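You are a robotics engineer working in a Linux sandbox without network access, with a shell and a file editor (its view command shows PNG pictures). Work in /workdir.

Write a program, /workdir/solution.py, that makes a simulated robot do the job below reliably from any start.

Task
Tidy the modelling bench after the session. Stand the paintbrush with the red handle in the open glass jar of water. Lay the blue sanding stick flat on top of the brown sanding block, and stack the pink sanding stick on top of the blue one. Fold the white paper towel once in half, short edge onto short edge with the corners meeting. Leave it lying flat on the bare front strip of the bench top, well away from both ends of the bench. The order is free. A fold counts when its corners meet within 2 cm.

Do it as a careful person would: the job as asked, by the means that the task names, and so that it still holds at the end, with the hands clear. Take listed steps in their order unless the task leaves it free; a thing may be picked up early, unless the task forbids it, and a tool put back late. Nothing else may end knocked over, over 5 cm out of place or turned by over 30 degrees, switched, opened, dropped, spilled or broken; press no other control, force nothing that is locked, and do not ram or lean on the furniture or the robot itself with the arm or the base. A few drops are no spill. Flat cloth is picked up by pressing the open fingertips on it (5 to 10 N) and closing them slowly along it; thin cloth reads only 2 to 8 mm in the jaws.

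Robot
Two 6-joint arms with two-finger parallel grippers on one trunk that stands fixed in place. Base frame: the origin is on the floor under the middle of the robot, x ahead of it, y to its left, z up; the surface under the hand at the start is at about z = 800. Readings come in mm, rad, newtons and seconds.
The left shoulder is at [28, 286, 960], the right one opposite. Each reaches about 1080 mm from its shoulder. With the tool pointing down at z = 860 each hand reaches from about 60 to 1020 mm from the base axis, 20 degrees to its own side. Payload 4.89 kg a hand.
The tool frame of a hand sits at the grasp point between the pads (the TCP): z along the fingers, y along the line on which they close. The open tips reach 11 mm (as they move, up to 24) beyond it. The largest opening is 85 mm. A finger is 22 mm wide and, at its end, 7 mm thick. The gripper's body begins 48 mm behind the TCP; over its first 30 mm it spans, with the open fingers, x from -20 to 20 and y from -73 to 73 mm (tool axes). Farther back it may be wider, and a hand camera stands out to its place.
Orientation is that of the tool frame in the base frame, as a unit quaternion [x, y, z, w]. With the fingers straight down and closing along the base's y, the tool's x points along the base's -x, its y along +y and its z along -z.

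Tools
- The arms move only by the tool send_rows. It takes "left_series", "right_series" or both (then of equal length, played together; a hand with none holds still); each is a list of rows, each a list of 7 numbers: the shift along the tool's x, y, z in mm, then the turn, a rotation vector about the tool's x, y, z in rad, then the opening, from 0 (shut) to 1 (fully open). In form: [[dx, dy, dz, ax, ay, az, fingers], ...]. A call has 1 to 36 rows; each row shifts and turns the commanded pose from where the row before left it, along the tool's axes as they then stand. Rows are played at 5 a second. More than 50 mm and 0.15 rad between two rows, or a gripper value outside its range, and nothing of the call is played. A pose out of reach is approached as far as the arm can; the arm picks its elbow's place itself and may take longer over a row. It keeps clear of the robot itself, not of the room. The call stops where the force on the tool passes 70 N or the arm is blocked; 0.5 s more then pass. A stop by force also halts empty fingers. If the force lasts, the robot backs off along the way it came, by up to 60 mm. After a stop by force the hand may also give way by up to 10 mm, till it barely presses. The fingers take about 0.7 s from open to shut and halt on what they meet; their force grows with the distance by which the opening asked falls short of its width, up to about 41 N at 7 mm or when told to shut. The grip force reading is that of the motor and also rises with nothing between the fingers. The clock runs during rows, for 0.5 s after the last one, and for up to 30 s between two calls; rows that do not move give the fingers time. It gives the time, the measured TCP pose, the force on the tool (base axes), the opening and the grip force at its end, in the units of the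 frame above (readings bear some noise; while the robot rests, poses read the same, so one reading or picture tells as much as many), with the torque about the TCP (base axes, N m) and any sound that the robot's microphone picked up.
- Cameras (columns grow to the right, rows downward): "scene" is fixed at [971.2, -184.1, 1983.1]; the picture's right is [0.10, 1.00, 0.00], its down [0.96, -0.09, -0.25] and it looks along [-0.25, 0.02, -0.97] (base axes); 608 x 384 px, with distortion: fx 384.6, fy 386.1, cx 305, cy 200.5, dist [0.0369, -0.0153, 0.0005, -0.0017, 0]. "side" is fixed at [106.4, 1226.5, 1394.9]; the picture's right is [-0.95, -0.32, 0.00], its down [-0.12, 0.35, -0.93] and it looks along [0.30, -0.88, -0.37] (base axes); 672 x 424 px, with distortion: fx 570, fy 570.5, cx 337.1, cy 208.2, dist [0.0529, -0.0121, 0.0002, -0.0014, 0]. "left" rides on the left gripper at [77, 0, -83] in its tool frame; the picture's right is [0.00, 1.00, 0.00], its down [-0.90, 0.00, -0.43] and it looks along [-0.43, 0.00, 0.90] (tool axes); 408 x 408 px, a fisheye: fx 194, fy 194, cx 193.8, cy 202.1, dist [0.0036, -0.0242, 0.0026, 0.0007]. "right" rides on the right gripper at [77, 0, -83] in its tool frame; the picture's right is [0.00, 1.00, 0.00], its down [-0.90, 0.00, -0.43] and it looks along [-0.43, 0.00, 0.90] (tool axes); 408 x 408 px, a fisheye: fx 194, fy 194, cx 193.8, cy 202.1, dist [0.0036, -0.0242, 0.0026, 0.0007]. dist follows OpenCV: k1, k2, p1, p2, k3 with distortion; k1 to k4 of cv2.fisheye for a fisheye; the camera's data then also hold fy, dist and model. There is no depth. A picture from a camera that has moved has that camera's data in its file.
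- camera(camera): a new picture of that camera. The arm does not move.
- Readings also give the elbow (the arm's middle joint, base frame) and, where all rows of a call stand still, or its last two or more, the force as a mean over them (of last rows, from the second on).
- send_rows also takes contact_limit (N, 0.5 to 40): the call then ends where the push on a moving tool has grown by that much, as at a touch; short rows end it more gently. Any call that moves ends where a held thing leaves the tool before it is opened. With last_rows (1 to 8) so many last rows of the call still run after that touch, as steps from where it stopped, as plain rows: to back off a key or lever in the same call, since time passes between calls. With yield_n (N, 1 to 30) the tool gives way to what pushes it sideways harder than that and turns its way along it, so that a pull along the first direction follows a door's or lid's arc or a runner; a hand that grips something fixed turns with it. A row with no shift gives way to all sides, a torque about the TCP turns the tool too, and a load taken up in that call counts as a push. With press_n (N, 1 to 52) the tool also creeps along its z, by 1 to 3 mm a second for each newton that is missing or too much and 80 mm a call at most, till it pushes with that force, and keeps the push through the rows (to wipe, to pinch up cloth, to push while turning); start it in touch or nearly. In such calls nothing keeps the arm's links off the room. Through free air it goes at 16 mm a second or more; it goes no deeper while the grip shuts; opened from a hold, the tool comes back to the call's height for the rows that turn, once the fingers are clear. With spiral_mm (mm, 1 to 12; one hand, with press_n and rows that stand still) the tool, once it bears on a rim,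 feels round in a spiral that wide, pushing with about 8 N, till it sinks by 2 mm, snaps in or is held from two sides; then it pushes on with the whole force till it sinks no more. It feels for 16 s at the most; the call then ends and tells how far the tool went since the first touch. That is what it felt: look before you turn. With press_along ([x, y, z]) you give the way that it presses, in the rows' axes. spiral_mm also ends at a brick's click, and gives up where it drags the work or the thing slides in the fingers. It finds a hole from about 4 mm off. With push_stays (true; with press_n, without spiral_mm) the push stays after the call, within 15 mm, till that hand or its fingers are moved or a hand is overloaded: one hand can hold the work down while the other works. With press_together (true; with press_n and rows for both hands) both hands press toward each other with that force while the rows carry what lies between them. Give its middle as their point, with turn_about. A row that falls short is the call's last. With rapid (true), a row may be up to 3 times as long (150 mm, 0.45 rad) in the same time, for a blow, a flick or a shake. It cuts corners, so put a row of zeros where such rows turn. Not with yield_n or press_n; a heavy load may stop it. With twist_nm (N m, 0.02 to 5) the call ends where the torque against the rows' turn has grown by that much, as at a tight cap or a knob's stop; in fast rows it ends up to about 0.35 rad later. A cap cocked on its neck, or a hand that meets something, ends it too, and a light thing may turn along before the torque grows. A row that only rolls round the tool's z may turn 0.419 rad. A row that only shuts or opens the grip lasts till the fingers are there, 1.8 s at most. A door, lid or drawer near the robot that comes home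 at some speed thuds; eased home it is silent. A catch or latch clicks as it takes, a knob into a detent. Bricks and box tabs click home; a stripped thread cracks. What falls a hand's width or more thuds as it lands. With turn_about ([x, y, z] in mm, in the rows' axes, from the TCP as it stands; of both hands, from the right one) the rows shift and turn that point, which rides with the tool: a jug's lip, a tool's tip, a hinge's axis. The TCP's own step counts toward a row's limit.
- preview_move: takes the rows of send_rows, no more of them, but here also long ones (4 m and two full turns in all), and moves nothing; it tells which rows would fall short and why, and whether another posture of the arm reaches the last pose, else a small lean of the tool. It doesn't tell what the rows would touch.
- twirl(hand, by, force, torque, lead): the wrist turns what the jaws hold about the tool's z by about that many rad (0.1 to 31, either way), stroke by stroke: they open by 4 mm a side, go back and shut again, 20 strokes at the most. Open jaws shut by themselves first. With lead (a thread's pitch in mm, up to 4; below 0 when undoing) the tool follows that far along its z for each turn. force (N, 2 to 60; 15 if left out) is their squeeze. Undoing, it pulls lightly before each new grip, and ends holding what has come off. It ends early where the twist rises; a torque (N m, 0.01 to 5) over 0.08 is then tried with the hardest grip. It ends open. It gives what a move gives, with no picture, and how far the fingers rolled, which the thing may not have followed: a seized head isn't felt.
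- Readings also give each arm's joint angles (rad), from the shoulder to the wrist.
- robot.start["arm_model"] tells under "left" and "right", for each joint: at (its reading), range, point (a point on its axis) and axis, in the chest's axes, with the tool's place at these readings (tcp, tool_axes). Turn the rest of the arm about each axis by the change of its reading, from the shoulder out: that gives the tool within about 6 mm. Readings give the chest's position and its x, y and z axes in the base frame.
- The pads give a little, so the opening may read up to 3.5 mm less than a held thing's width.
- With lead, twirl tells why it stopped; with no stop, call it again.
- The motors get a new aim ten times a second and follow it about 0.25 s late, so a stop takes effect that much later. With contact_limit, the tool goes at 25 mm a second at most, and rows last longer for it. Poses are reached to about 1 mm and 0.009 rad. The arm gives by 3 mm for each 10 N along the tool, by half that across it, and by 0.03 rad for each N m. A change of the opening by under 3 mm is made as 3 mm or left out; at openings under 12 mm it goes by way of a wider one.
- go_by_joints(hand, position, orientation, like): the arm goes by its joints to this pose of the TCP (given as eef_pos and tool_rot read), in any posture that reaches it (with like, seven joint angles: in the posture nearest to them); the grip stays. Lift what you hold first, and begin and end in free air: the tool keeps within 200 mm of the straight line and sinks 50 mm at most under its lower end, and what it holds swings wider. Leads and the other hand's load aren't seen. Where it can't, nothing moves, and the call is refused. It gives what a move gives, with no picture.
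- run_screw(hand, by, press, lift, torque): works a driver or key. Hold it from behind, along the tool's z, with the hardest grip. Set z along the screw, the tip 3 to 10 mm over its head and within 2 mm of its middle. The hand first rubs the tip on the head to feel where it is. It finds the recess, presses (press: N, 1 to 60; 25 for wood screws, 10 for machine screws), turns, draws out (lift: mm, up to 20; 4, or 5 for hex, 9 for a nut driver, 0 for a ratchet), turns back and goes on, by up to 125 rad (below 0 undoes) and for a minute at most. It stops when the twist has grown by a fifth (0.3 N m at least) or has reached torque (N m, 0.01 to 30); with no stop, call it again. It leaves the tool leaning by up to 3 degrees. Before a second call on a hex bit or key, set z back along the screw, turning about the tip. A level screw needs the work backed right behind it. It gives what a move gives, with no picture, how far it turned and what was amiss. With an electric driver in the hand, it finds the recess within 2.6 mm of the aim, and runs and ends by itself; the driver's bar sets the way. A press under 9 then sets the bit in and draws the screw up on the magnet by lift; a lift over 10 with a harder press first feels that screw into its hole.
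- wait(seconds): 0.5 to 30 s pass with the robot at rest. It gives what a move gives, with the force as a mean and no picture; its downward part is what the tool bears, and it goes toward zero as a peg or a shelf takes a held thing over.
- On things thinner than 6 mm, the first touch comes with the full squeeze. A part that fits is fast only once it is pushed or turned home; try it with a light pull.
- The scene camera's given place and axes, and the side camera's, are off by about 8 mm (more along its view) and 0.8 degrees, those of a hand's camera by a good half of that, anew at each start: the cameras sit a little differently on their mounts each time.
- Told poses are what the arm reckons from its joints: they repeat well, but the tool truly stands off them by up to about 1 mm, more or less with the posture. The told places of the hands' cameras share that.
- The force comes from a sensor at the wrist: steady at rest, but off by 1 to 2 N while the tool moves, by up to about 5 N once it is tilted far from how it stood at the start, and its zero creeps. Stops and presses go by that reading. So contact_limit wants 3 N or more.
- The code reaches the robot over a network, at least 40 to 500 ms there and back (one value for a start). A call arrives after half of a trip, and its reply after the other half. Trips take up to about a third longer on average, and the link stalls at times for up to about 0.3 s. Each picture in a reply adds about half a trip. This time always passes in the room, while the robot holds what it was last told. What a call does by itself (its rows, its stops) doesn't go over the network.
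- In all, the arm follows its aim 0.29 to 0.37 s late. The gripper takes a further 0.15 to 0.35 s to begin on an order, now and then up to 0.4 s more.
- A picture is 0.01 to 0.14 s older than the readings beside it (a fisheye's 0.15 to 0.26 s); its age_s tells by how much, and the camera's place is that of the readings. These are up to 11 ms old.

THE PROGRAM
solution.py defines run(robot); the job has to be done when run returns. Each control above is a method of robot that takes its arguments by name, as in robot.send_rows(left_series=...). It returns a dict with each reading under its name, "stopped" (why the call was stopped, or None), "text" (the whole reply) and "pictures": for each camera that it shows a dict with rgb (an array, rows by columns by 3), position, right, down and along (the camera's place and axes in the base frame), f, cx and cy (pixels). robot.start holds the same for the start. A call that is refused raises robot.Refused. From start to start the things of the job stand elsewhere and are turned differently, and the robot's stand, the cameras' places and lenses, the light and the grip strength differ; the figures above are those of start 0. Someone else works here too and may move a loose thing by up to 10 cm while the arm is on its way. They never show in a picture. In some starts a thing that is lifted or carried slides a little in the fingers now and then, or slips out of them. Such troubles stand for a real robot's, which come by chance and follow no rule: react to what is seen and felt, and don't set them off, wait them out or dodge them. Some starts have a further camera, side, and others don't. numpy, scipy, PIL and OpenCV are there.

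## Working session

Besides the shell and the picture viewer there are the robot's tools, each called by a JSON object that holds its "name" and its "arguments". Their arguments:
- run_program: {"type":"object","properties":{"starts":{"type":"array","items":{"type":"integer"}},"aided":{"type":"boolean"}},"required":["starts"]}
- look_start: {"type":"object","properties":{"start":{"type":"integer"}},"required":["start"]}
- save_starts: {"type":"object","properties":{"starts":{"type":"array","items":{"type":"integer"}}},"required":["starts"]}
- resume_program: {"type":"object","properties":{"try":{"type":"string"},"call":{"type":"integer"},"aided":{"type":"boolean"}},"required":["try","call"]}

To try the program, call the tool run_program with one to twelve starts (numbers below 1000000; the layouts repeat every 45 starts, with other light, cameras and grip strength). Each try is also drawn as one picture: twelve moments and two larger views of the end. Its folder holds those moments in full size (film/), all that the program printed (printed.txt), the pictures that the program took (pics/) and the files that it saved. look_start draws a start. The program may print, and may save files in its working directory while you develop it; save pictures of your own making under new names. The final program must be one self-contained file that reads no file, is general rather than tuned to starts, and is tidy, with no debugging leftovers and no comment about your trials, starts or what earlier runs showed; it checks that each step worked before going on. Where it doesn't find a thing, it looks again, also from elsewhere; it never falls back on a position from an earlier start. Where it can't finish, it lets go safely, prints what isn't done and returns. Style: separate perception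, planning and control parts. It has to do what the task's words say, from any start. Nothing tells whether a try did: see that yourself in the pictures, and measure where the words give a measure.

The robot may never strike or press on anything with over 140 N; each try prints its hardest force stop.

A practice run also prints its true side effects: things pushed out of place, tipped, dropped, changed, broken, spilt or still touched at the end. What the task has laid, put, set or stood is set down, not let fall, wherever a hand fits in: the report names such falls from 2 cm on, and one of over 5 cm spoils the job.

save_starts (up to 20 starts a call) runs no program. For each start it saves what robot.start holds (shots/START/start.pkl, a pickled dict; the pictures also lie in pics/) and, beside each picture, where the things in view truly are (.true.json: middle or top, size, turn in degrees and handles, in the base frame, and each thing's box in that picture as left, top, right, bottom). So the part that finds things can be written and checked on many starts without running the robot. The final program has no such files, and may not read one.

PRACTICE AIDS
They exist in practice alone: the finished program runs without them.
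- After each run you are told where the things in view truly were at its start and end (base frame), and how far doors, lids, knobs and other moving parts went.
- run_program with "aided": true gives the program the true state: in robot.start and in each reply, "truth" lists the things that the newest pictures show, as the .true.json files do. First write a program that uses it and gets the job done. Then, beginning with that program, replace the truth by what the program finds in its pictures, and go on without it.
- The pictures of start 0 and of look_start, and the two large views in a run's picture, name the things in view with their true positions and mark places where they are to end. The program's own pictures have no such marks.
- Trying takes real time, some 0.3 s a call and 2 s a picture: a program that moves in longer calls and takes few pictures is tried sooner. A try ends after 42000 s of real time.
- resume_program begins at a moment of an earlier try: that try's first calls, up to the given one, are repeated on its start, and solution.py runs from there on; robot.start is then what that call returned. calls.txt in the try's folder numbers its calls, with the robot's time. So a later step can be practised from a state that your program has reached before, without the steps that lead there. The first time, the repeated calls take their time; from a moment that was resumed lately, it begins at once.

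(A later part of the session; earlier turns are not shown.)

```bash
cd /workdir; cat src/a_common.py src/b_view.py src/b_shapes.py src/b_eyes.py
```

```text
"""Tidies the modelling bench: stacks the sanding sticks, folds the towel, stands the brush in the jar.

Lengths are in mm, angles in rad. A "frame" is a 4 x 4 pose in the robot's base frame.
Parts: 1 dimensions and geometry, 2 perception, 3 planning, 4 control, 5 the job.
"""
import itertools
from contextlib import suppress

import cv2
import numpy as np
from scipy import ndimage
from scipy.spatial.transform import Rotation, Slerp

# ======================================================================================
# 1. Dimensions and geometry
# ======================================================================================

HANDS = ("left", "right")
UP = np.array([0.0, 0.0, 1.0])
BENCH_Z = 800.0

# Length, width and height. A thing's frame lies in the middle of its underside, x along it.
MAT = (331.0, 484.0, 2.0)
BLOCK = (110.0, 62.0, 30.0)
STICK = (140.0, 19.0, 8.0)
TOWEL = (278.0, 155.0, 1.0)
JAR_RADIUS, JAR_HEIGHT, JAR_FLOOR = 30.0, 74.0, 3.0
# The brush's frame lies in the tip of the bristles; its handle runs along -x.
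BRUSH_LENGTH, BRUSH_RADIUS = 187.0, 4.0

# The bench's frame lies in the middle of its bare front strip and is found from the cutting mat.
MAT_ON_BENCH = (328.0, 51.0, 0.0)
BENCH_AREA = ((-170.0, 500.0), (-760.0, 760.0))  # where loose things are looked for
STRIP_HALF = (130.0, 600.0)
KEEP_OUT = [  # boxes in the bench's frame: lowest corner, highest corner
    ((245, -1000, 0), (700, -465, 360)),    # spray booth
    ((440, -190, 435), (700, 60, 540)),     # panel lamp
    ((270, 490, 370), (470, 700, 600)),     # desk lamp
    ((-180, -900, 0), (60, -760, 110)),     # vice
    ((505, -470, 0), (700, 900, 130)),      # bottles and paint rack
    ((385, 395, 0), (470, 480, 175)),       # water bottle
    ((245, 600, 0), (400, 760, 100)),       # paint shaker
]
STAND = [((-90, -550, 700), (190, 550, 800)), ((-95, -40, 800), (-15, 40, 2000))]  # base frame

FULL_OPENING = 85.0
FINGER_HALF_WIDTH = 11.0
CAMERA = (77.0, 0.0, -83.0)  # about where a hand's camera sits in its tool's frame


def frame(position=(0, 0, 0), rotation=None):
    result = np.eye(4)
    result[:3, 3] = position
    if rotation is not None:
        result[:3, :3] = rotation
    return result


def turn(rotation_vector):
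    return Rotation.from_rotvec(rotation_vector).as_matrix()


def level_frame(x, y, z, yaw=0.0):
    return frame((x, y, z), turn(UP * yaw))


def shifted(pose, shift):
    return frame(pose[:3, 3] + shift, pose[:3, :3])


def raised(pose, height):
    return shifted(pose, UP * height)


def apply(pose, points):
    return np.asarray(points, float) @ pose[:3, :3].T + pose[:3, 3]


def inverse(pose):
    return frame(-pose[:3, :3].T @ pose[:3, 3], pose[:3, :3].T)


def yaw_of(pose):
    return np.arctan2(pose[1, 0], pose[0, 0])


def wrap(angle, period=2 * np.pi):
    return (angle + period / 2) % period - period / 2


def unit(vector):
    return vector / (np.linalg.norm(vector, axis=-1, keepdims=True) + 1e-12)


def apart(a, b):
    """The level distance between two frames."""
    return float(np.linalg.norm(a[:2, 3] - b[:2, 3]))


def footprint(size, spacing=10.0):
    """Points that cover the underside of a thing."""
    xs, ys = (np.linspace(-side / 2, side / 2, int(side / spacing) + 2) for side in size[:2])
    return np.array([(x, y, 0.0) for x in xs for y in ys])


def box_distance(points, box):
    low, high = np.array(box, float)
    return np.linalg.norm(np.maximum(np.maximum(low - points, points - high), 0), axis=-1)


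def tool_axes(yaw, lean=0.0):
    """Fingers down with the camera towards yaw; lean swings the fingertips the same way."""
    return turn(UP * yaw) @ turn((0, -lean, 0)) @ np.diag([1.0, -1.0, -1.0])


def tip_reach(opening):
    """How far the fingertips stand beyond the TCP: they swing forward as the jaws shut."""
    link = 57.15
    return 24.0 - link + np.sqrt(link ** 2 - (opening / 2 - 5.0) ** 2)


def tool_at(tip, axes, opening=0.0):
    """The tool's frame that puts the point between the fingertips at tip."""
    return frame(np.asarray(tip, float) - axes[:, 2] * tip_reach(opening), axes)


def brush_in_jar(jar, heading, offset, height, slant):
    """The brush's frame when it slants towards heading, its tip offset from the jar's axis and at height."""
    around = turn(UP * heading)
    return frame(jar[:3, 3] + around @ (offset, 0, height), around @ turn((0, np.pi / 2 - slant, 0)))


class Trouble(Exception):
    """A step did not work; the job looks again and tries anew."""


class NoWay(Trouble):
    """The arms cannot get there."""


class Lost(Trouble):
    """A thing is nowhere on the bench."""


# ======================================================================================
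# 2. Perception
# ======================================================================================

BLACK_LEVEL = 12.0  # added to each channel, it keeps the grain of dark pixels from counting as contrast


def tool_pose(state, hand):
    return frame(state[hand + "_eef_pos"], Rotation.from_quat(state[hand + "_tool_rot"]).as_matrix())


def camera_pose(picture):
    axes = np.column_stack([picture["right"], picture["down"], picture["along"]])
    return frame(picture["position"], Rotation.from_matrix(axes).as_matrix())


def nudges(steps):
    """A stack of frames from rows of a shift and a rotation vector."""
    frames = np.tile(np.eye(4), (len(steps), 1, 1))
    frames[:, :3, :3], frames[:, :3, 3] = turn(steps[:, 3:]), steps[:, :3]
    return frames


def sample(image, pixels):
    return cv2.remap(image, pixels, None, cv2.INTER_LINEAR, borderMode=cv2.BORDER_REPLICATE)


class View:
    """A picture, the camera's pose and lens, and which of its pixels show the room."""

    def __init__(self, picture, pose, tool=None, opening=None):
        self.pose, self.tool, self.opening = pose, tool, opening
        self.focal = np.array([picture["f"], picture.get("fy", picture["f"])], np.float32)
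        self.centre = np.array([picture["cx"], picture["cy"]], np.float32)
        self.dist = np.array(picture.get("dist", np.zeros(5)), np.float32)
        self.fisheye = picture.get("model") == "fisheye"
        rgb = np.asarray(picture["rgb"], np.float32)
        # In logarithms, the contrast between two colours depends neither on exposure nor on a colour cast.
        self.colours = np.log(cv2.GaussianBlur(rgb, (0, 0), 0.7) + BLACK_LEVEL)
        self.tints = {}
        self.hidden = np.zeros(rgb.shape[:2], np.uint8)
        if tool is not None:
            self.hide_gripper(rgb.max(2), opening)

    def hide_gripper(self, brightness, opening):
        """Marks the fingertips, all that is dark behind them, and the corners that the lens leaves black."""
        for side in (-1, 1):
            corners = [(x, side * (opening / 2 + y), tip_reach(opening) + z) for x in (-11, 12) for y in (1, 9) for z in (1, -38)]
            pixels = self.pixels(apply(inverse(self.pose) @ self.tool, corners))
            cv2.fillConvexPoly(self.hidden, cv2.convexHull(np.int32(pixels)), 1)
        rows, columns = np.indices(self.hidden.shape)
        dark = ndimage.uniform_filter(brightness, 3) < 0.33 * np.percentile(brightness, 85)
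        self.hidden[dark & (rows > pixels[:, 1].min())] = 1
        self.hidden[np.hypot(columns - self.centre[0], rows - self.centre[1]) > 0.51 * len(rows)] = 1
        self.hidden = cv2.dilate(self.hidden, np.ones((3, 3), np.uint8))

    def pixels(self, points):
        """Where points, given in the camera's frame, show in the picture."""
        across, depth = points[..., :2], points[..., 2:]
        if self.fisheye:
            radius = np.hypot(across[..., :1], across[..., 1:]) + 1e-6
            angle = np.minimum(np.arctan2(radius, depth), 1.5)
            bent = across * (angle * np.polyval(np.r_[self.dist[3::-1], np.float32(1)], angle * angle) / radius)
        else:
            k1, k2, p1, p2, k3 = self.dist
            x, y = np.moveaxis(np.clip(across / np.maximum(depth, 1.0), -1.3, 1.3), -1, 0)
            square = x * x + y * y
            scale = 1 + square * (k1 + square * (k2 + square * k3)) + 2 * (p1 * y + p2 * x)
            bent = np.stack([x * scale + p2 * square, y * scale + p1 * square], -1)
        return np.float32(bent * self.focal + self.centre)

    def tinted(self, tint):
        """The picture as one weighted sum of its channels."""
        if tint not in self.tints:
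            self.tints[tint] = self.colours @ np.float32(tint)
        return self.tints[tint]

    def shows(self, pixels):
        return cv2.remap(self.hidden, pixels, None, cv2.INTER_NEAREST, borderValue=1) == 0

    def colours_at(self, points):
        """The colours of those points in the room that are not hidden."""
        pixels = self.pixels(apply(inverse(self.pose), points)[None])
        return sample(self.colours, pixels)[self.shows(pixels)]

    def white(self, point):
        """The colour of the white bench around a point; its cast is taken from where it is not overexposed."""
        colours = self.colours_at(footprint((400, 400), 16) + (point[0], point[1], BENCH_Z))
        if len(colours) == 0:
            return np.full(3, np.nan)
        level = np.percentile(colours[:, 1], 82)
        bright = colours[colours[:, 1] > level - 0.3]
        exposed = bright[bright.max(1) < np.log(250 + BLACK_LEVEL)]
        bright = exposed if len(exposed) > 8 else bright
        return level + np.median(bright - bright[:, 1:2], 0)


def rectangle(length, width, height, counts, corner=0.0):
    """Rows of a point and the outward direction there; counts are for a long and for a short side."""
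    xs, ys = (((np.arange(count) + 0.5) / count - 0.5) * (side - 2 * corner) for count, side in zip(counts, (length, width)))
    return np.array([(x, side * width / 2, height, 0, side, 0) for side in (-1, 1) for x in xs]
                    + [(side * length / 2, y, height, side, 0, 0) for side in (-1, 1) for y in ys])


class Shape:
    """How a thing looks: its edges, the tint in which it stands out and by about how much, and its colour.

    The colour is given as ranges of red - green, blue - green and green, set against the white bench;
    at least share of the body must show it. The shape looks the same after a turn by period.
    Shadows and clutter seem to show its edges as clearly as chance.
    """

    def __init__(self, edges, width, tint, contrast, colour=None, share=0.6, period=np.pi, chance=0.0):
        self.edges, self.width, self.period, self.chance = np.float32(edges), width, period, chance
        self.tint, self.contrast, self.colour, self.share = tint, contrast, colour, share
        self.middle = (self.edges[:, :3].min(0) + self.edges[:, :3].max(0)) / 2
        self.sides = [self.edges[:, 4] > 0, self.edges[:, 4] < 0]

    def outline(self, eyes):
        """The edge points and their outward directions, for each place of the camera in the thing's frame."""
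        return self.edges[None, :, :3], self.edges[None, :, 3:]

    def marks(self, view, poses, margin=0.0):
        """For each pose and edge point: from -1 to 1 how clear the edge is there, and whether the place is in view."""
        seen = np.float32(inverse(view.pose) @ poses)
        axes, origins = seen[:, :3, :3].transpose(0, 2, 1), seen[:, None, :3, 3]
        points, outward = self.outline(-origins @ seen[:, :3, :3])
        points, outward = points @ axes + origins, outward @ axes
        gap = np.maximum(np.linalg.norm(points, axis=-1, keepdims=True) * (1.3 / view.focal[0]), np.float32(margin))
        image = view.tinted(self.tint)
        inside = view.pixels(points - outward * np.minimum(gap, np.float32(self.width / 2)))
        outside = view.pixels(points + outward * gap)
        marks = np.tanh((sample(image, inside) - sample(image, outside)) / self.contrast)
        return marks, view.shows(inside) & view.shows(outside)

    def score(self, views, poses, margin=0.0, alike=False):
        """How well each pose suits the views. Poses that are much alike are all judged by the same edge points."""
        scores = np.zeros(len(poses))
        for view, first in itertools.product(views, range(0, len(poses), 1000)):
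            marks, shown = self.marks(view, poses[first:first + 1000], margin)
            scores[first:first + 1000] += np.mean(marks * (shown.mean(0) if alike else shown), 1)
        return scores / len(views)

    def quality(self, view, pose):
        """From 0 to 1, how surely the view shows the thing at pose: both flanks, and its colour between them."""
        (marks,), (shown,) = self.marks(view, pose[None])
        if min(shown[side].mean() for side in self.sides) < 0.3:
            return 0.0
        points, outward = self.outline(np.float32(inverse(pose) @ view.pose)[None, None, :3, 3])
        inside = np.concatenate([(points - inset * self.width * outward)[0] for inset in (0.15, 0.3)])
        body = view.colours_at(apply(pose, inside)) - view.white(apply(pose, self.middle))
        body = body @ np.array([[1, 0, 0], [-1, -1, 1], [0, 1, 0]])
        low, high = np.array(self.colour).T
        if np.all((low < body) & (body < high), 1).sum() < self.share * max(len(body), 1):
            return 0.0
        return max(min(marks[side & shown].mean() for side in self.sides) - self.chance, 0.0)


class Solid(Shape):
    """A box whose sides have the colour of its top: where they face the camera, it ends at their foot."""

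    def outline(self, eyes):
        points, outward = super().outline(eyes)
        facing = np.sum((eyes - points) * outward, -1, keepdims=True) > 0
        return np.where(facing, points * np.float32((1, 1, 0)), points), outward


class Rod(Shape):
    """A thing that is round about its x; its edges along y turn with the camera."""

    def outline(self, eyes):
        along = np.float32((1, 0, 0))
        across = unit(np.cross(eyes, along))
        x, y, _, out_x, out_y, _ = self.edges.T[:, None, :, None]
        return x * along + y * across, out_x * along + out_y * across


class Sheet(Shape):
    """The towel, open or folded; both halves of each flank have to show, and both ends."""

    def __init__(self, length):
        super().__init__(rectangle(length, TOWEL[1], 2.0, (int(length / 5), 36)), min(length, TOWEL[1]),
                         (-0.25, 1, -0.5), 0.03, ((-0.08, 0.06), (-0.09, 0.06), (-0.6, 0.2)), 0.75)
        self.sides = [side & (self.edges[:, 0] * way > 0) for side in self.sides for way in (-1, 1)]
        self.sides += [self.edges[:, 3] > 0, self.edges[:, 3] < 0]


def brush_edges():
    """The red handle and the tan bristles, and their ends against the metal ferrule."""
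    profile = (-187, -160, -130, -105, -80, -42, -16, -11, -4), (1.7, 2.2, 2.8, 3.5, 3.9, 3.2, 2.7, 3.5, 1.9)
    sides = [(x, side * np.interp(x, *profile), 0, 0, side, 0)
             for x in np.r_[np.linspace(-184, -45, 22), -14, -11, -8, -5] for side in (-1, 1)]
    ends = [(x, y, 0, way, 0, 0) for x, way in ((-BRUSH_LENGTH, -1), (-42, 1), (-16.5, -1), (-1.5, 1)) for y in (-0.6, 0, 0.6)]
    return sides + ends


def mat_edges():
    """The dark mat's rim and the white squares printed on its middle."""
    parts = [rectangle(*MAT, (20, 28), corner=15)]
    for size, way in ((203.2, -1), (152.4, 1), (101.6, -1), (50.8, 1)):
        parts.append(rectangle(size, size, MAT[2], [int(size / 20)] * 2) * (1, 1, 1, way, way, way))
    return np.concatenate(parts)


def disc(radius, height):
    return [(radius * np.cos(a), radius * np.sin(a), height, np.cos(a), np.sin(a), 0) for a in np.arange(40) * np.pi / 20]


def stick_shape(name, width):
    if name == "blue":
        return Shape(rectangle(138.7, width - 0.3, STICK[2], (20, 7)), STICK[1], (-1, 0, 1), 0.25,
                     ((-0.4, -0.05), (0.03, 0.35), (-1.2, 0.1)), 0.2)
    return Shape(rectangle(139.3, width + 0.3, STICK[2], (20, 7)), STICK[1], (1, -1.9, 0.9), 0.15,
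                 ((0.06, 0.33), (-0.12, 0.12), (-0.8, 0.15)), 0.3)


SHAPES = {
    "mat": Shape(mat_edges(), 25.0, (-0.33, -0.33, -0.33), 0.4),
    "block": Solid(rectangle(*BLOCK, (18, 12)), BLOCK[1], (1, 0, -1), 0.4, ((0.05, 0.4), (-0.6, -0.12), (-1.1, 0.2)), 0.35),
    "blue": stick_shape("blue", 18.3),
    "pink": stick_shape("pink", 18.3),
    "brush": Rod(brush_edges(), 5.0, (1, -1, 0), 0.3, ((0.12, 0.9), (-0.12, 0.15), (-1.9, -0.3)), 0.4, 2 * np.pi),
    # The glass hardly shows; the jar is known by the surface of its water.
    "jar": Shape(disc(28.0, 41.5), 56.0, (-1.1, 0.25, 0.75), 0.05, ((-0.13, -0.01), (-0.05, 0.07), (-0.62, -0.08)),
                 period=0.0, chance=0.17),
    "towel": Sheet(TOWEL[0]),
}


def climb(score, spread, rounds=14, count=160, doubt=0.001):
    """The step that maximises score(steps, progress), found by sampling ever closer around the best ones."""
    random = np.random.default_rng(0)
    mean, covariance = np.zeros(len(spread)), np.eye(len(spread))
    for progress in np.linspace(0, 1, rounds):
        tries = mean + random.standard_normal((count, len(spread))) @ np.linalg.cholesky(covariance).T
        # Where the pictures tell nothing, the first guess stands.
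        scores = score(tries * spread, progress) - doubt * np.sum((tries * (np.asarray(spread) > 0)) ** 2, 1)
        best = tries[np.argsort(-scores)[:count // 8]] - mean
        mean, covariance = mean + best.mean(0), (covariance + best.T @ best / len(best)) / 2
    return mean * spread


def fit(shape, views, guess, spread, rounds=14, pivot=None, doubt=0.001, margin=0.0):
    """The frame near guess that suits the views best; spread is about how far off it may be, in its own axes."""
    pivot = frame(shape.middle if pivot is None else pivot)

    def poses(steps):
        return guess @ pivot @ nudges(steps) @ inverse(pivot)

    def score(steps, progress):
        return shape.score(views, poses(steps), max(max(spread[:2]) * 0.02 ** progress, margin), True)

    return poses(climb(score, spread, rounds, doubt=doubt)[None])[0]


def fit_held(shape, view, guess, grip, slide, sink, pitch):
    """A held thing's frame and how clearly it shows; it may have slid, sunk and pivoted about grip by this much."""
    pivot = frame(grip)
    steps = np.array([(x, 0, -z, 0, angle, 0) for x in range(-slide, slide + 1) for z in range(sink + 1)
                      for angle in np.arange(-pitch, pitch + 0.01, 0.025)])
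    centred = fit(shape, [view], guess, (0, 1.5, 0, 0, 0, 0.012), 8, grip, 0.004, 1.2) @ pivot
    poses = centred @ nudges(steps) @ inverse(pivot)
    # Glare on the thing may turn an edge's contrast round.
    scores = np.mean([np.abs(shape.marks(view, poses, margin)[0]).mean(1) for margin in (0, 1.5)], 0)
    scores -= np.tanh(np.abs(steps[:, (0, 2, 4)]) / (12, 10, 0.1)).sum(1) * 0.04
    best = [scores.argmax()]
    # How far it has sunk shows only faintly; that is left to the touch as it is set down.
    pose = centred @ nudges(steps[best] * (1, 1, 0, 1, 1, 1))[0] @ inverse(pivot)
    return pose, shape.marks(view, poses[best], 1.5)[0].mean()


SEARCH_RADIUS = 190.0


def likely_spots(shape, view, plane, around=None):
    """Places on a level plane above the bench's frame that stand out in the shape's tint, anywhere or around a point."""
    pitch = float(np.clip(shape.width / 6, 2.5, 12))
    grid = np.stack(np.meshgrid(*(np.arange(*span, pitch) for span in BENCH_AREA), [shape.middle[2]]), -1)[:, :, 0]
    pixels = view.pixels(apply(inverse(view.pose) @ plane, grid))
    top, shown = sample(view.tinted(shape.tint), pixels), np.float32(view.shows(pixels))

    def blurred(size):
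        return cv2.GaussianBlur(top * shown, (0, 0), size / pitch) / (cv2.GaussianBlur(shown, (0, 0), size / pitch) + 1e-6)

    response = blurred(shape.width / 5 + 1) - blurred(shape.width * 0.6 + 4)
    likely = (shown > 0) & np.all([box_distance(grid, box) > 45 for box in KEEP_OUT], 0)
    if around is not None:
        likely &= np.linalg.norm((apply(plane, grid) - around)[..., :2], axis=-1) < SEARCH_RADIUS
    if shape.contrast < 0.1:  # so faint a thing shows only against the bare bench, and may be outdone by clutter
        return apply(plane, grid[likely & (np.abs(grid[..., 0]) < MAT_ON_BENCH[0] - MAT[0] / 2)])
    if shape.width < 50:
        likely &= response == ndimage.maximum_filter(response, 3)
    return apply(plane, grid[likely][np.argsort(-response[likely])[:200]])


def best_placings(shape, views, spots, count):
    """Level frames of the shape, with its middle at one of the spots, that suit the views; they differ clearly."""
    if len(spots) == 0:
        return []
    radius = np.linalg.norm(shape.edges[:, :3] - shape.middle, axis=1).max()
    margin = min(shape.width / 3 + 1, 12.0)
    yaws = np.linspace(0, shape.period, int(shape.period * radius / (1.6 * margin)) + 1, endpoint=False)
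    poses = nudges(np.array([(*spot, 0, 0, yaw) for spot in spots for yaw in yaws])) @ frame(-shape.middle)
    scores = shape.score(views, poses, margin)
    ends = poses[:, :3, 3] + poses[:, :3, 0] * radius
    spread = (max(margin, radius / 6), margin, 0, 0, 0, margin / radius * (shape.period > 0))
    placings = []
    for _ in range(count):
        best = scores.argmax()
        placings.append(fit(shape, views, poses[best], spread, 12))
        scores[np.linalg.norm(ends - ends[best], axis=1) < 40] = -1
    return placings


def mount_errors(views, mat):
    """From each hand's views of the mat: how far its camera sits from the told place, and where the mat is."""
    def poses(steps):
        return {"left": nudges(steps[:, :6]), "right": nudges(steps[:, 6:12])}, mat @ nudges(steps[:, 12:])

    def score(steps, progress):
        errors, mats = poses(steps)
        margin = 8 * 0.001 ** progress
        return np.mean([SHAPES["mat"].score([view], view.pose @ np.linalg.inv(view.pose @ errors[hand]) @ mats, margin, True)
                        for hand in HANDS for view in views[hand]], 0)

    errors, mats = poses(climb(score, (4, 4, 4, 0.01, 0.01, 0.01) * 2 + (5, 5, 0, 0, 0, 0.01), 60, 240, 0.0002)[None])
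    return {hand: errors[hand][0] for hand in HANDS}, mats[0]
SURE = 0.25  # the least quality at which a thing counts as seen

# The heights above the bench at which a thing's frame can rest.
BLOCK_TOP = MAT[2] + BLOCK[2]
LEVELS = {"block": (MAT[2],), "jar": (0,), "towel": (0,), "brush": (BRUSH_RADIUS,),
          "blue": (0, BLOCK_TOP), "pink": (0, BLOCK_TOP, BLOCK_TOP + STICK[2])}
LONG_THINGS = ("blue", "pink", "brush")
BRUSH_AT_REST = (24.5, JAR_FLOOR + 0.5, 0.56)  # leaning on the jar's rim
BRUSH_REVERSED = level_frame(-BRUSH_LENGTH - 42, 0, 0, np.pi)  # the red handle in the same place, the bristles at its other end


def closeness(shape, view, pose):
    """From 0 to 1, how much a view can tell about a thing at pose."""
    distance = np.linalg.norm(apply(pose, shape.middle) - view.pose[:3, 3])
    return min(1.0, (330 / distance) ** 2) * shape.marks(view, pose[None])[1].mean()


def support(shape, views, pose):
    return sum(shape.quality(view, pose) * closeness(shape, view, pose) for view in views)


def agreed(shape, views, pose):
    """Whether a thing shows from two sides; what only looks like it from one place does not count."""
    return len(views) == 1 or sum(shape.quality(view, pose) > SURE / 2 for view in views) > 1


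def settled(name, views, pose):
    """A long thing's frame at its true height: level where it can rest, unless two views clearly show otherwise."""
    shape = SHAPES[name]
    ray = apply(pose, shape.middle) - np.mean([view.pose[:3, 3] for view in views], 0)
    poses = np.array([fit(shape, views, shifted(pose, ray / ray[2] * (BENCH_Z + level - pose[2, 3])), (4, 4, 0, 0, 0, 0.03))
                      for level in LEVELS[name]])
    level = poses[shape.score(views, poses).argmax()]
    free = fit(shape, views, level, (6, 6, 8, 0.03 * (name != "brush"), 0.1, 0.04), 28)
    return free if len(views) > 1 and shape.score(views, np.array([free, level])) @ (1, -1) > 0.08 else level


class Eyes:
    """Takes pictures and finds the things of the job in them. What is not seen is given as None."""

    def __init__(self, robot):
        self.robot = robot
        pictures = robot.start["pictures"]
        self.mounts = {hand: inverse(tool_pose(robot.start, hand)) @ camera_pose(pictures[hand]) for hand in HANDS}
        self.errors = dict.fromkeys(HANDS, np.eye(4))
        self.bench = None

    def view(self, camera, picture, readings):
        told = camera_pose(picture)
        if camera not in HANDS:
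            return View(picture, told)
        return View(picture, told @ self.errors[camera], told @ inverse(self.mounts[camera]), readings[camera + "_grip_width"])

    def look(self, camera, readings):
        return self.view(camera, self.robot.camera(camera=camera)["pictures"][camera], readings)

    def rough_bench(self, views):
        """The bench's frame, to within a few centimetres, from where the mat shows."""
        mat = SHAPES["mat"]
        poses = nudges(np.array(list(itertools.product(
            np.arange(500, 1150, 14), np.arange(-400, 400, 14), [BENCH_Z], [0], [0], np.arange(-3, 4) * 0.07))))
        scores = mat.score(views, poses, 14)
        if scores.max() < 0.15:
            return None
        return fit(mat, views, poses[scores.argmax()], (8, 8, 0, 0, 0, 0.04), margin=12) @ inverse(frame(MAT_ON_BENCH))

    def calibrate(self, views, rough_bench):
        """Corrects the hands' cameras, and their views, by these views of the mat, and places the bench exactly."""
        every = views["left"] + views["right"]
        mat = fit(SHAPES["mat"], every, rough_bench @ frame(MAT_ON_BENCH), (14, 14, 0, 0, 0, 0.04), margin=6)
        errors, mat = mount_errors(views, mat)
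        corrected = {view: view.pose @ errors[hand] for hand in HANDS for view in views[hand]}
        scores = [[SHAPES["mat"].score([view], (view.pose @ inverse(corrected[view]) @ mat)[None])[0] for view in views[hand]]
                  for hand in HANDS]
        if np.mean(scores, 1).min() < SURE:
            raise Trouble("the cutting mat does not show clearly")
        for view, pose in corrected.items():
            view.pose = pose
        self.errors = {hand: self.errors[hand] @ errors[hand] for hand in HANDS}
        self.bench = mat @ inverse(frame(MAT_ON_BENCH))

    def track(self, name, views, guess):
        """The thing's frame if it lies about at guess, in the same plane."""
        shape = SHAPES[name]
        guesses = [guess, guess @ BRUSH_REVERSED] if name == "brush" else [guess]
        poses = np.array([fit(shape, views, guess, (6, 5, 0, 0, 0, 0.05 * (shape.period > 0))) for guess in guesses])
        pose = poses[shape.score(views, poses).argmax()]
        return pose if max(shape.quality(view, pose) for view in views) > SURE else None

    def search(self, name, views, around=None):
        """The thing's frame, wherever on the bench, or around a point, the views show it."""
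        shape = SHAPES[name]
        found = [pose for view in views for level in LEVELS[name]
                 for pose in best_placings(shape, [view], likely_spots(shape, view, raised(self.bench, level), around), 3)
                 if shape.quality(view, pose) > SURE and support(shape, views, pose) > SURE]
        for pose in sorted(found, key=lambda pose: -support(shape, views, pose))[:4]:
            near = [view for view in views if closeness(shape, view, pose) > 0.3] or views
            pose = self.track(name, near, pose)
            if pose is not None and name in LONG_THINGS:
                pose = settled(name, near, pose)
            if pose is not None and agreed(shape, near, pose):
                return pose
        return None

    def held(self, name, view, grasp):
        """The grasp as the hand's camera shows it now: the thing may have slid or pivoted in the fingers."""
        if name == "brush":
            shape, slips = SHAPES[name], (30, 0, 0.6)
        else:  # a stick is carried level, and the jaws squeeze it narrower
            shape, slips = stick_shape(name, view.opening), (2, 7, 0.35)
        grip = apply(grasp, (0, 0, tip_reach(shape.width))) * (1, 0, 0)
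        pose, clearness = fit_held(shape, view, view.tool @ inverse(grasp), grip, *slips)
        return inverse(pose) @ view.tool if clearness > SURE else None

    def standing_brush(self, views, jar):
        """The brush's frame if it stands in the jar."""
        shape = SHAPES["brush"]
        poses = np.array([brush_in_jar(jar, heading, *BRUSH_AT_REST) for heading in np.arange(0, 2 * np.pi, 0.03)])
        pose = fit(shape, views, poses[shape.score(views, poses, 3).argmax()], (2, 3, 3, 0, 0.04, 0.04))
        return pose if max(shape.quality(view, pose) for view in views) > 0.45 else None

    def brush(self, views, around, jar):
        """The brush's frame, standing in the jar or lying around a point; it cannot lie where the jar stands."""
        standing = self.standing_brush(views, jar)
        if standing is not None:
            return standing
        lying = self.search("brush", views, around)
        if lying is None:
            return None
        from_jar = apply(inverse(jar) @ lying, SHAPES["brush"].edges[:, :3])[:, :2]
        return lying if np.linalg.norm(from_jar, axis=1).min() > JAR_RADIUS - 5 else None

    def folded_towel(self, views, guess):
        """The towel's frame if it lies about at guess and is no longer than its two halves laid on each other."""
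        for shape in map(Sheet, TOWEL[0] / 2 - np.array((24, 18, 30, 12, 36, 6, 42))):  # the fold's shaded back hardly shows
            pose = fit(shape, views, guess, (10, 8, 0, 0, 0, 0.06))
            if max(shape.quality(view, pose) for view in views) > SURE * 0.7:
                return pose
        return None
```

```bash
cd /workdir; cat src/e_job.py
```

```text
# ======================================================================================
# 5. The job
# ======================================================================================

THINGS = {"blue": "blue sanding stick", "pink": "pink sanding stick", "block": "sanding block",
          "towel": "paper towel", "brush": "red brush", "jar": "jar"}
LOOKOUTS = [(0, y, 0) for y in range(-540, 600, 215)] + [(290, y, 0) for y in range(-330, 400, 180)]  # in the bench's frame
STACK = ("block", "blue", "pink")
ATTEMPTS = 9


class Job:
    """Each step returns True once it has seen that its part of the job is done, and works on it otherwise."""

    def __init__(self, robot):
        self.planner = Planner(robot.start)
        self.hands = Hands(robot, self.planner)
        self.eyes = Eyes(robot)
        self.first_views = [self.eyes.view(camera, picture, robot.start) for camera, picture in robot.start["pictures"].items()]
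        self.seen = {}        # the things' frames, as long as they can be trusted
        self.last_seen = {}   # where to begin looking for a thing again
        self.touched = set()  # things that a setback may have moved
        self.holding = None   # hand, thing and grasp
        self.fold_place = None
        self.setbacks = 0

    # ---- knowing where things are

    def look(self, *cameras):
        return [self.eyes.look(camera, self.hands.state) for camera in cameras]

    def note(self, name, pose):
        if pose is None:
            self.forget([name])
            return
        if name == "towel" and pose[0, 0] < 0:
            pose = pose @ level_frame(0, 0, 0, np.pi)  # its x is to point away from the robot
        self.seen[name], self.last_seen[name] = pose, apply(pose, SHAPES[name].middle)
        if name == "jar":
            self.planner.jar = pose
        if name == "brush":
            self.planner.brush_in_jar = stands(pose)

    def forget(self, names):
        for name in names:
            self.seen.pop(name, None)

    def survey(self):
        """Finds the bench, calibrates the hands' cameras on the mat and looks for all things."""
        planner, hands, eyes = self.planner, self.hands, self.eyes
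        if self.setbacks:
            ahead = 450 + 50 * (self.setbacks % 3)
            hands.travel({hand: frame((ahead, y, BENCH_Z + 330), tool_axes(np.pi, 0.3)) for hand, y in zip(HANDS, (250, -250))})
            self.first_views = self.look("scene", *HANDS)
        planner.bench = eyes.rough_bench(self.first_views)
        if planner.bench is None:
            raise Trouble("the cutting mat is not in view")
        views = {hand: [] for hand in HANDS}
        for swing, x, height in ((0.2, 190, 230), (2.1, 160, 160), (-1.7, 160, 160)):
            hands.travel({hand: tool_at(apply(planner.bench, (x, MAT_ON_BENCH[1] + side * 180, height)),
                                        tool_axes(np.pi - side * swing))
                          for hand, side in zip(HANDS, (1, -1))}, FULL_OPENING)
            for hand in HANDS:
                views[hand] += self.look(hand)
        eyes.calibrate(views, planner.bench)
        planner.bench = eyes.bench
        hands.travel({hand: planner.viewpoint(hand, apply(planner.bench, (0, y, 0)), 250) for hand, y in zip(HANDS, (380, -330))})
        views = views["left"] + views["right"] + self.look(*HANDS)
        for name in THINGS:
            self.note(name, eyes.search(name, views))
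        with suppress(Lost):
            self.where("jar")  # no hand may go low before this obstacle is known
        return True

    def inspect(self, point):
        """Two views of a place, from the hand that holds something or else from the one on its side."""
        hand = self.holding[0] if self.holding else "left" if point[1] > self.planner.bench[1, 3] + 60 else "right"
        self.hands.make_room(hand)
        views = []
        for swing in (0.8, -0.8):
            goal = self.planner.viewpoint(hand, point, 170, np.pi + swing, [view.tool for view in views])
            if self.holding:
                self.carry(goal)
            else:
                self.hands.travel({hand: goal}, FULL_OPENING)
            views += self.look(hand)
        return views

    def find(self, name, place):
        """Looks for a thing around a place; the parts of the stack are looked for together."""
        views = self.inspect(place)
        if name == "brush":
            self.note(name, self.eyes.brush(views, place, self.planner.jar))
            return
        for each in STACK if name in STACK else [name]:
            if each not in self.seen:
                self.note(each, self.eyes.search(each, views, place))

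    def where(self, name):
        """A thing's frame. If it is not known, the thing is looked for: where it was last, then all over the bench."""
        places = list(apply(self.planner.bench, LOOKOUTS))
        if name in self.last_seen:
            last = self.last_seen[name]
            places = [last, *sorted(places, key=lambda place: np.linalg.norm(place - last)), last + (-50, 0, 0)]
        for place in places:
            if name in self.seen:
                break
            with suppress(NoWay):
                self.find(name, place)
        if name not in self.seen:
            raise Lost(f"the {THINGS[name]} cannot be found")
        return self.seen[name]

    def confirm(self, name, views):
        """Refines a thing's frame from close by; it must be where it was thought to be."""
        before = self.seen[name]
        pose = self.eyes.track(name, views, before)
        self.note(name, pose)
        if pose is None or shift_between(before, pose) > 24:
            self.touched.add(name)
            raise Trouble(f"the {THINGS[name]} is not where it was")
        return pose

    def others(self, name):
        """Points that cover all known things but this one."""
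        poses = self.seen if self.fold_place is None else {"towel": self.fold_place, **self.seen}
        return np.concatenate([top_points(other, pose) for other, pose in poses.items() if other != name] + [np.zeros((0, 3))])

    def relays(self, name):
        return self.planner.relays(HANDLINGS[name], -1 if name == "brush" else 1, self.others(name))

    # ---- taking up and laying down

    def take(self, name, finish, relays):
        """Picks a thing up so that finish can be done. Returns the hand, or None if it only got as far as a relay."""
        handling, hands = HANDLINGS[name], self.hands
        hand, approach, grasp, relay = self.planner.errand(
            handling, self.where(name), self.others(name), finish, relays, min(self.setbacks, 4) / 2)
        self.touched.add(name)
        hands.make_room(hand)
        hands.travel({hand: raised(self.seen[name] @ approach, 75)}, handling.opening + 10)
        hands.line({hand: raised(self.confirm(name, self.look(hand)) @ approach, 20)}, opening=handling.opening)
        thing = self.confirm(name, self.look(hand))
        self.reach_down(hand, handling, thing @ approach)
        hands.grip([hand], handling.squeeze, 3)
        if not self.grips(hand, name):
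            raise Trouble(f"the fingers missed the {THINGS[name]}")
        self.holding = hand, name, shifted(grasp, UP * (inverse(thing) @ hands.pose(hand) - approach)[2, 3])
        self.forget([name])
        hands.line({hand: raised(hands.pose(hand), 30)}, step=12)
        self.check_grasp()
        if relay is None:
            return hand
        self.lay_down(relay)
        return None

    def reach_down(self, hand, handling, goal):
        """Brings the open fingers to goal; its height is taken from a touch on what the thing lies on."""
        hands = self.hands
        # Shutting, the fingertips swing forward, so they have to begin this much above the touch.
        rise = (tip_reach(handling.opening) - tip_reach(handling.width)) * goal[2, 2] + handling.spare
        hands.line({hand: raised(goal, 16)})
        touched = hands.feel(hand, raised(goal, -rise - 4), step=3.5)
        error = hands.pose(hand)[2, 3] + rise - goal[2, 3]
        if error > 5:
            raise Trouble("a finger came down on something")
        hands.line({hand: raised(hands.pose(hand), rise - (0 if touched else error))})

    def grips(self, hand, name):
        handling = HANDLINGS[name]
        return handling.squeeze + 0.8 < self.hands.width(hand) < handling.width + 4

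    def check_grasp(self, view=None):
        """Makes sure that the thing is still in the fingers, and returns how it lies there now."""
        hand, name, grasp = self.holding
        grasp = self.eyes.held(name, view or self.look(hand)[0], grasp) if self.grips(hand, name) else None
        if grasp is None:
            raise Trouble(f"the {THINGS[name]} is not safely in the fingers")
        self.holding = hand, name, grasp
        return grasp

    def carry(self, goal):
        hand, name, grasp = self.holding
        self.hands.travel({hand: goal}, load=HANDLINGS[name].load(grasp))

    def lay_down(self, place):
        self.carry(raised(place @ self.holding[2], 25))
        self.check_grasp()
        self.release(place)

    def release(self, place):
        """Lowers the held thing until it bears on place, lets go and looks how it lies."""
        hands, (hand, name, grasp) = self.hands, self.holding
        goal = place @ grasp
        hands.line({hand: raised(goal, 14)}, step=10)
        if not hands.feel(hand, raised(goal, -9)):
            raise Trouble(f"nothing bears the {THINGS[name]}")
        if hands.pose(hand)[2, 3] > goal[2, 3] + 3:
            # It has touched with one end only; a firmer push turns it flat in the fingers.
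            hands.feel(hand, raised(goal, -1), 6.0)
        hands.grip([hand], HANDLINGS[name].width + 15)
        self.holding = None
        self.last_seen[name] = place[:3, 3]
        hands.line({hand: raised(hands.pose(hand), 70)}, opening=60)
        self.note(name, self.eyes.track(name, self.look(hand), place))

    def move_aside(self, name):
        """Lays a thing on a free place of the front strip."""
        relays = self.relays(name)

        def finish(hand, grasps):
            return self.planner.best_place(hand, HANDLINGS[name], grasps, relays)

        hand = self.take(name, lambda hand, grasps: finish(hand, grasps)[0], [])
        self.lay_down(finish(hand, [self.holding[2]])[1][0])

    # ---- the sticks

    def stack_sticks(self):
        block, pink = self.where("block"), self.where("pink")
        if "blue" not in self.seen and rests_on(pink, block, BLOCK[2] + STICK[2], 35, 20):
            return True  # only the blue stick, hidden under it, can hold the pink one at this height
        blue = self.where("blue")
        if rests_on(blue, block, BLOCK[2], 22, 14):
            if stacked(pink, blue):
                return True
            if self.stack("pink", "blue", places_on_stick):
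                self.forget(STACK)  # the finished stack is judged by a new look
        elif apart(pink, block) < 110 or apart(pink, blue) < 60 and pink[2, 3] > blue[2, 3] + 2:
            self.move_aside("pink")
        else:
            self.stack("blue", "block", places_on_block)
        return False

    def stack(self, name, base, places_on):
        """Takes a stick and lays it on base; tells whether it got as far as that."""
        hands, planner = self.hands, self.planner

        def best_place(hand, grasps, near=None):
            places = [(cost, place) for cost, place in places_on(self.seen[base])
                      if near is None or abs(wrap(yaw_of(place) - yaw_of(near))) < 0.2]
            return planner.best_place(hand, STICK_HANDLING, grasps, places)

        hand = self.take(name, lambda hand, grasps: best_place(hand, grasps)[0], self.relays(name))
        if hand is None:
            return False
        grasp = self.holding[2]
        place = best_place(hand, [grasp])[1][0]
        self.carry(planner.beside(hand, place @ grasp, SHAPES[base].width, STICK_HANDLING.load(grasp)))
        view, = self.look(hand)
        grasp = self.check_grasp(view)
        self.touched |= {"block", "blue"}
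        self.confirm(base, [view])
        place = best_place(hand, [grasp], place)[1][0]
        hands.line({hand: raised(place @ grasp, 25)}, step=20)
        self.check_grasp()
        self.release(place)
        return True

    # ---- the towel

    def fold_towel(self):
        hands, planner = self.hands, self.planner
        if self.fold_place is not None and self.towel_is_folded(self.inspect(self.fold_place[:3, 3])):
            return True
        towel = self.where("towel")
        for name in LONG_THINGS:
            if name in self.seen and np.all(np.abs(apply(inverse(towel), top_points(name, self.seen[name])))
                                            < np.array((*TOWEL[:2], 40)) / 2, 1).any():
                self.move_aside(name)
                return False
        place = planner.fold_place(towel, self.others("towel"))
        self.touched.add("towel")
        aim = frame((PINCH_AIM, 0, 0))
        hands.travel(towel_grips(towel @ aim, 130), PINCH_OPENING)
        crease = self.confirm("towel", self.look(*HANDS)) @ aim
        hands.line(towel_grips(crease, 60, PINCH_OPENING))
        if shift_between(crease, self.confirm("towel", self.look(*HANDS)) @ aim) > 5:
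            return False
        hands.line(towel_grips(crease, 8, PINCH_OPENING), step=12)
        # Each new pinch gathers more of the towel, so that less of it hangs.
        hang = next((hang for hang in (115, 101, 92) if hands.pinch()), None)
        if hang is None:
            raise Trouble("the fingers get no hold on the towel")
        self.forget(["towel"])
        self.fold_place = place
        self.lay_fold(fold_paths(place, hang))
        hands.line(towel_grips(self.fold_place, 130), step=35, opening=70)
        return self.towel_is_folded(self.look(*HANDS))

    def lay_fold(self, paths):
        """Lifts the pinched towel, lays it down along the paths and draws the fingers off it."""
        hands = self.hands

        def at_height(z):
            return {hand: raised(hands.pose(hand), z - hands.pose(hand)[2, 3]) for hand in HANDS}

        try:
            hands.line(at_height(paths["left"][0][2, 3]), step=17)
            hands.line({hand: path[0] for hand, path in paths.items()}, step=17)
            if not hands.hold_cloth():
                raise Trouble("a hand has lost its hold on the towel")
            hands.follow({hand: in_rows(path, 8) for hand, path in paths.items()})
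        except Trouble:
            hands.line(at_height(BENCH_Z + 40), step=10)
            raise
        hands.grip(HANDS, 14)
        hands.line({hand: shifted(path[-1], FOLD_RETREAT) for hand, path in paths.items()}, step=10)

    def towel_is_folded(self, views):
        return self.eyes.folded_towel(views, self.fold_place) is not None

    # ---- the brush

    def stand_brush(self):
        hands, planner = self.hands, self.planner
        if planner.brush_in_jar and self.brush_stands(self.inspect(planner.jar[:3, 3])):
            return True
        self.where("jar")
        if stands(self.where("brush")):
            return True
        hand = self.take("brush", lambda hand, grasps: planner.dip_heading(hand, grasps)[0], self.relays("brush"))
        if hand is None:
            return False
        heading = planner.dip_heading(hand, [self.holding[2]])[1][0]

        def stage(index):
            return brush_in_jar(planner.jar, heading, *DIP_STAGES[index]) @ self.holding[2]

        self.carry(stage(0))
        self.check_grasp()
        hands.line({hand: stage(1)})
        view, = self.look(hand)
        self.check_grasp(view)
        self.confirm("jar", [view])
        self.touched.add("jar")
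        self.last_seen["brush"] = planner.jar[:3, 3]
        hands.line({hand: stage(1)})
        for index in (2, 3):
            if hands.feel(hand, stage(index), step=5):
                raise Trouble("the brush has met the jar's side")
        if not hands.feel(hand, stage(4)):
            hands.feel_down(hand, 9, 3.0)
        hands.grip([hand], 20, 2)
        self.holding, planner.brush_in_jar = None, True
        hands.withdraw(hand, 70)
        return self.brush_stands(self.look(hand))

    def brush_stands(self, views):
        self.note("brush", self.eyes.standing_brush(views, self.planner.jar))
        return "brush" in self.seen

    # ---- setbacks

    def work(self, step):
        """Repeats a step until it is done; tells whether it is."""
        self.setbacks = 0
        for _ in range(ATTEMPTS):
            self.touched = set()
            try:
                if step():
                    return True
            except Lost as lost:
                print(lost)
                return False
            except Trouble as trouble:
                print("Setback:", trouble)
                self.setbacks += 1
                self.recover()
        return False

    def recover(self):
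        """Empties the hands, lifts them, and forgets where the things are that may have moved."""
        self.forget(self.touched)
        if self.holding is not None:
            hand, name, _ = self.holding
            self.last_seen[name] = self.hands.pose(hand)[:3, 3]
            for rescue in [self.lay_aside] * 3 + [self.lay_below]:
                if self.holding is not None and self.grips(hand, name):
                    with suppress(Trouble):
                        rescue()
            self.holding = None
        for hand in HANDS:
            with suppress(Trouble):
                if self.hands.width(hand) < 25:
                    self.hands.grip([hand], 35)
                if self.hands.pose(hand)[2, 3] < BENCH_Z + 150:
                    self.hands.withdraw(hand, 60)

    def lay_aside(self):
        hand, name, grasp = self.holding
        with suppress(Lost):
            self.where("jar")
        cost, place = self.planner.best_place(hand, HANDLINGS[name], [grasp], self.relays(name))
        if np.isfinite(cost[0]):
            self.carry(raised(place[0] @ grasp, 25))
            self.release(place[0])

    def lay_below(self):
        """The last resort: the held thing is lowered until it touches, wherever that is."""
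        hand = self.holding[0]
        self.hands.feel(hand, raised(self.hands.pose(hand), BENCH_Z + 15 - self.hands.pose(hand)[2, 3]), step=5)


def run(robot):
    job = Job(robot)
    steps = {"stacking the sanding sticks on the block": job.stack_sticks,
             "folding the paper towel": job.fold_towel,
             "standing the red brush in the jar": job.stand_brush}
    undone = list(steps)
    if job.work(job.survey):
        for step in steps.values():
            job.work(step)
        # Later steps, or someone else, may have disturbed earlier ones: everything is looked at afresh.
        job.forget(THINGS)
        undone = [title for title, step in steps.items() if not job.work(step)]
    for hand in HANDS:
        with suppress(Trouble):
            job.hands.travel({hand: job.planner.home(hand)}, FULL_OPENING)
    print("Not done: " + "; ".join(undone) if undone else "The bench is tidy.")
```

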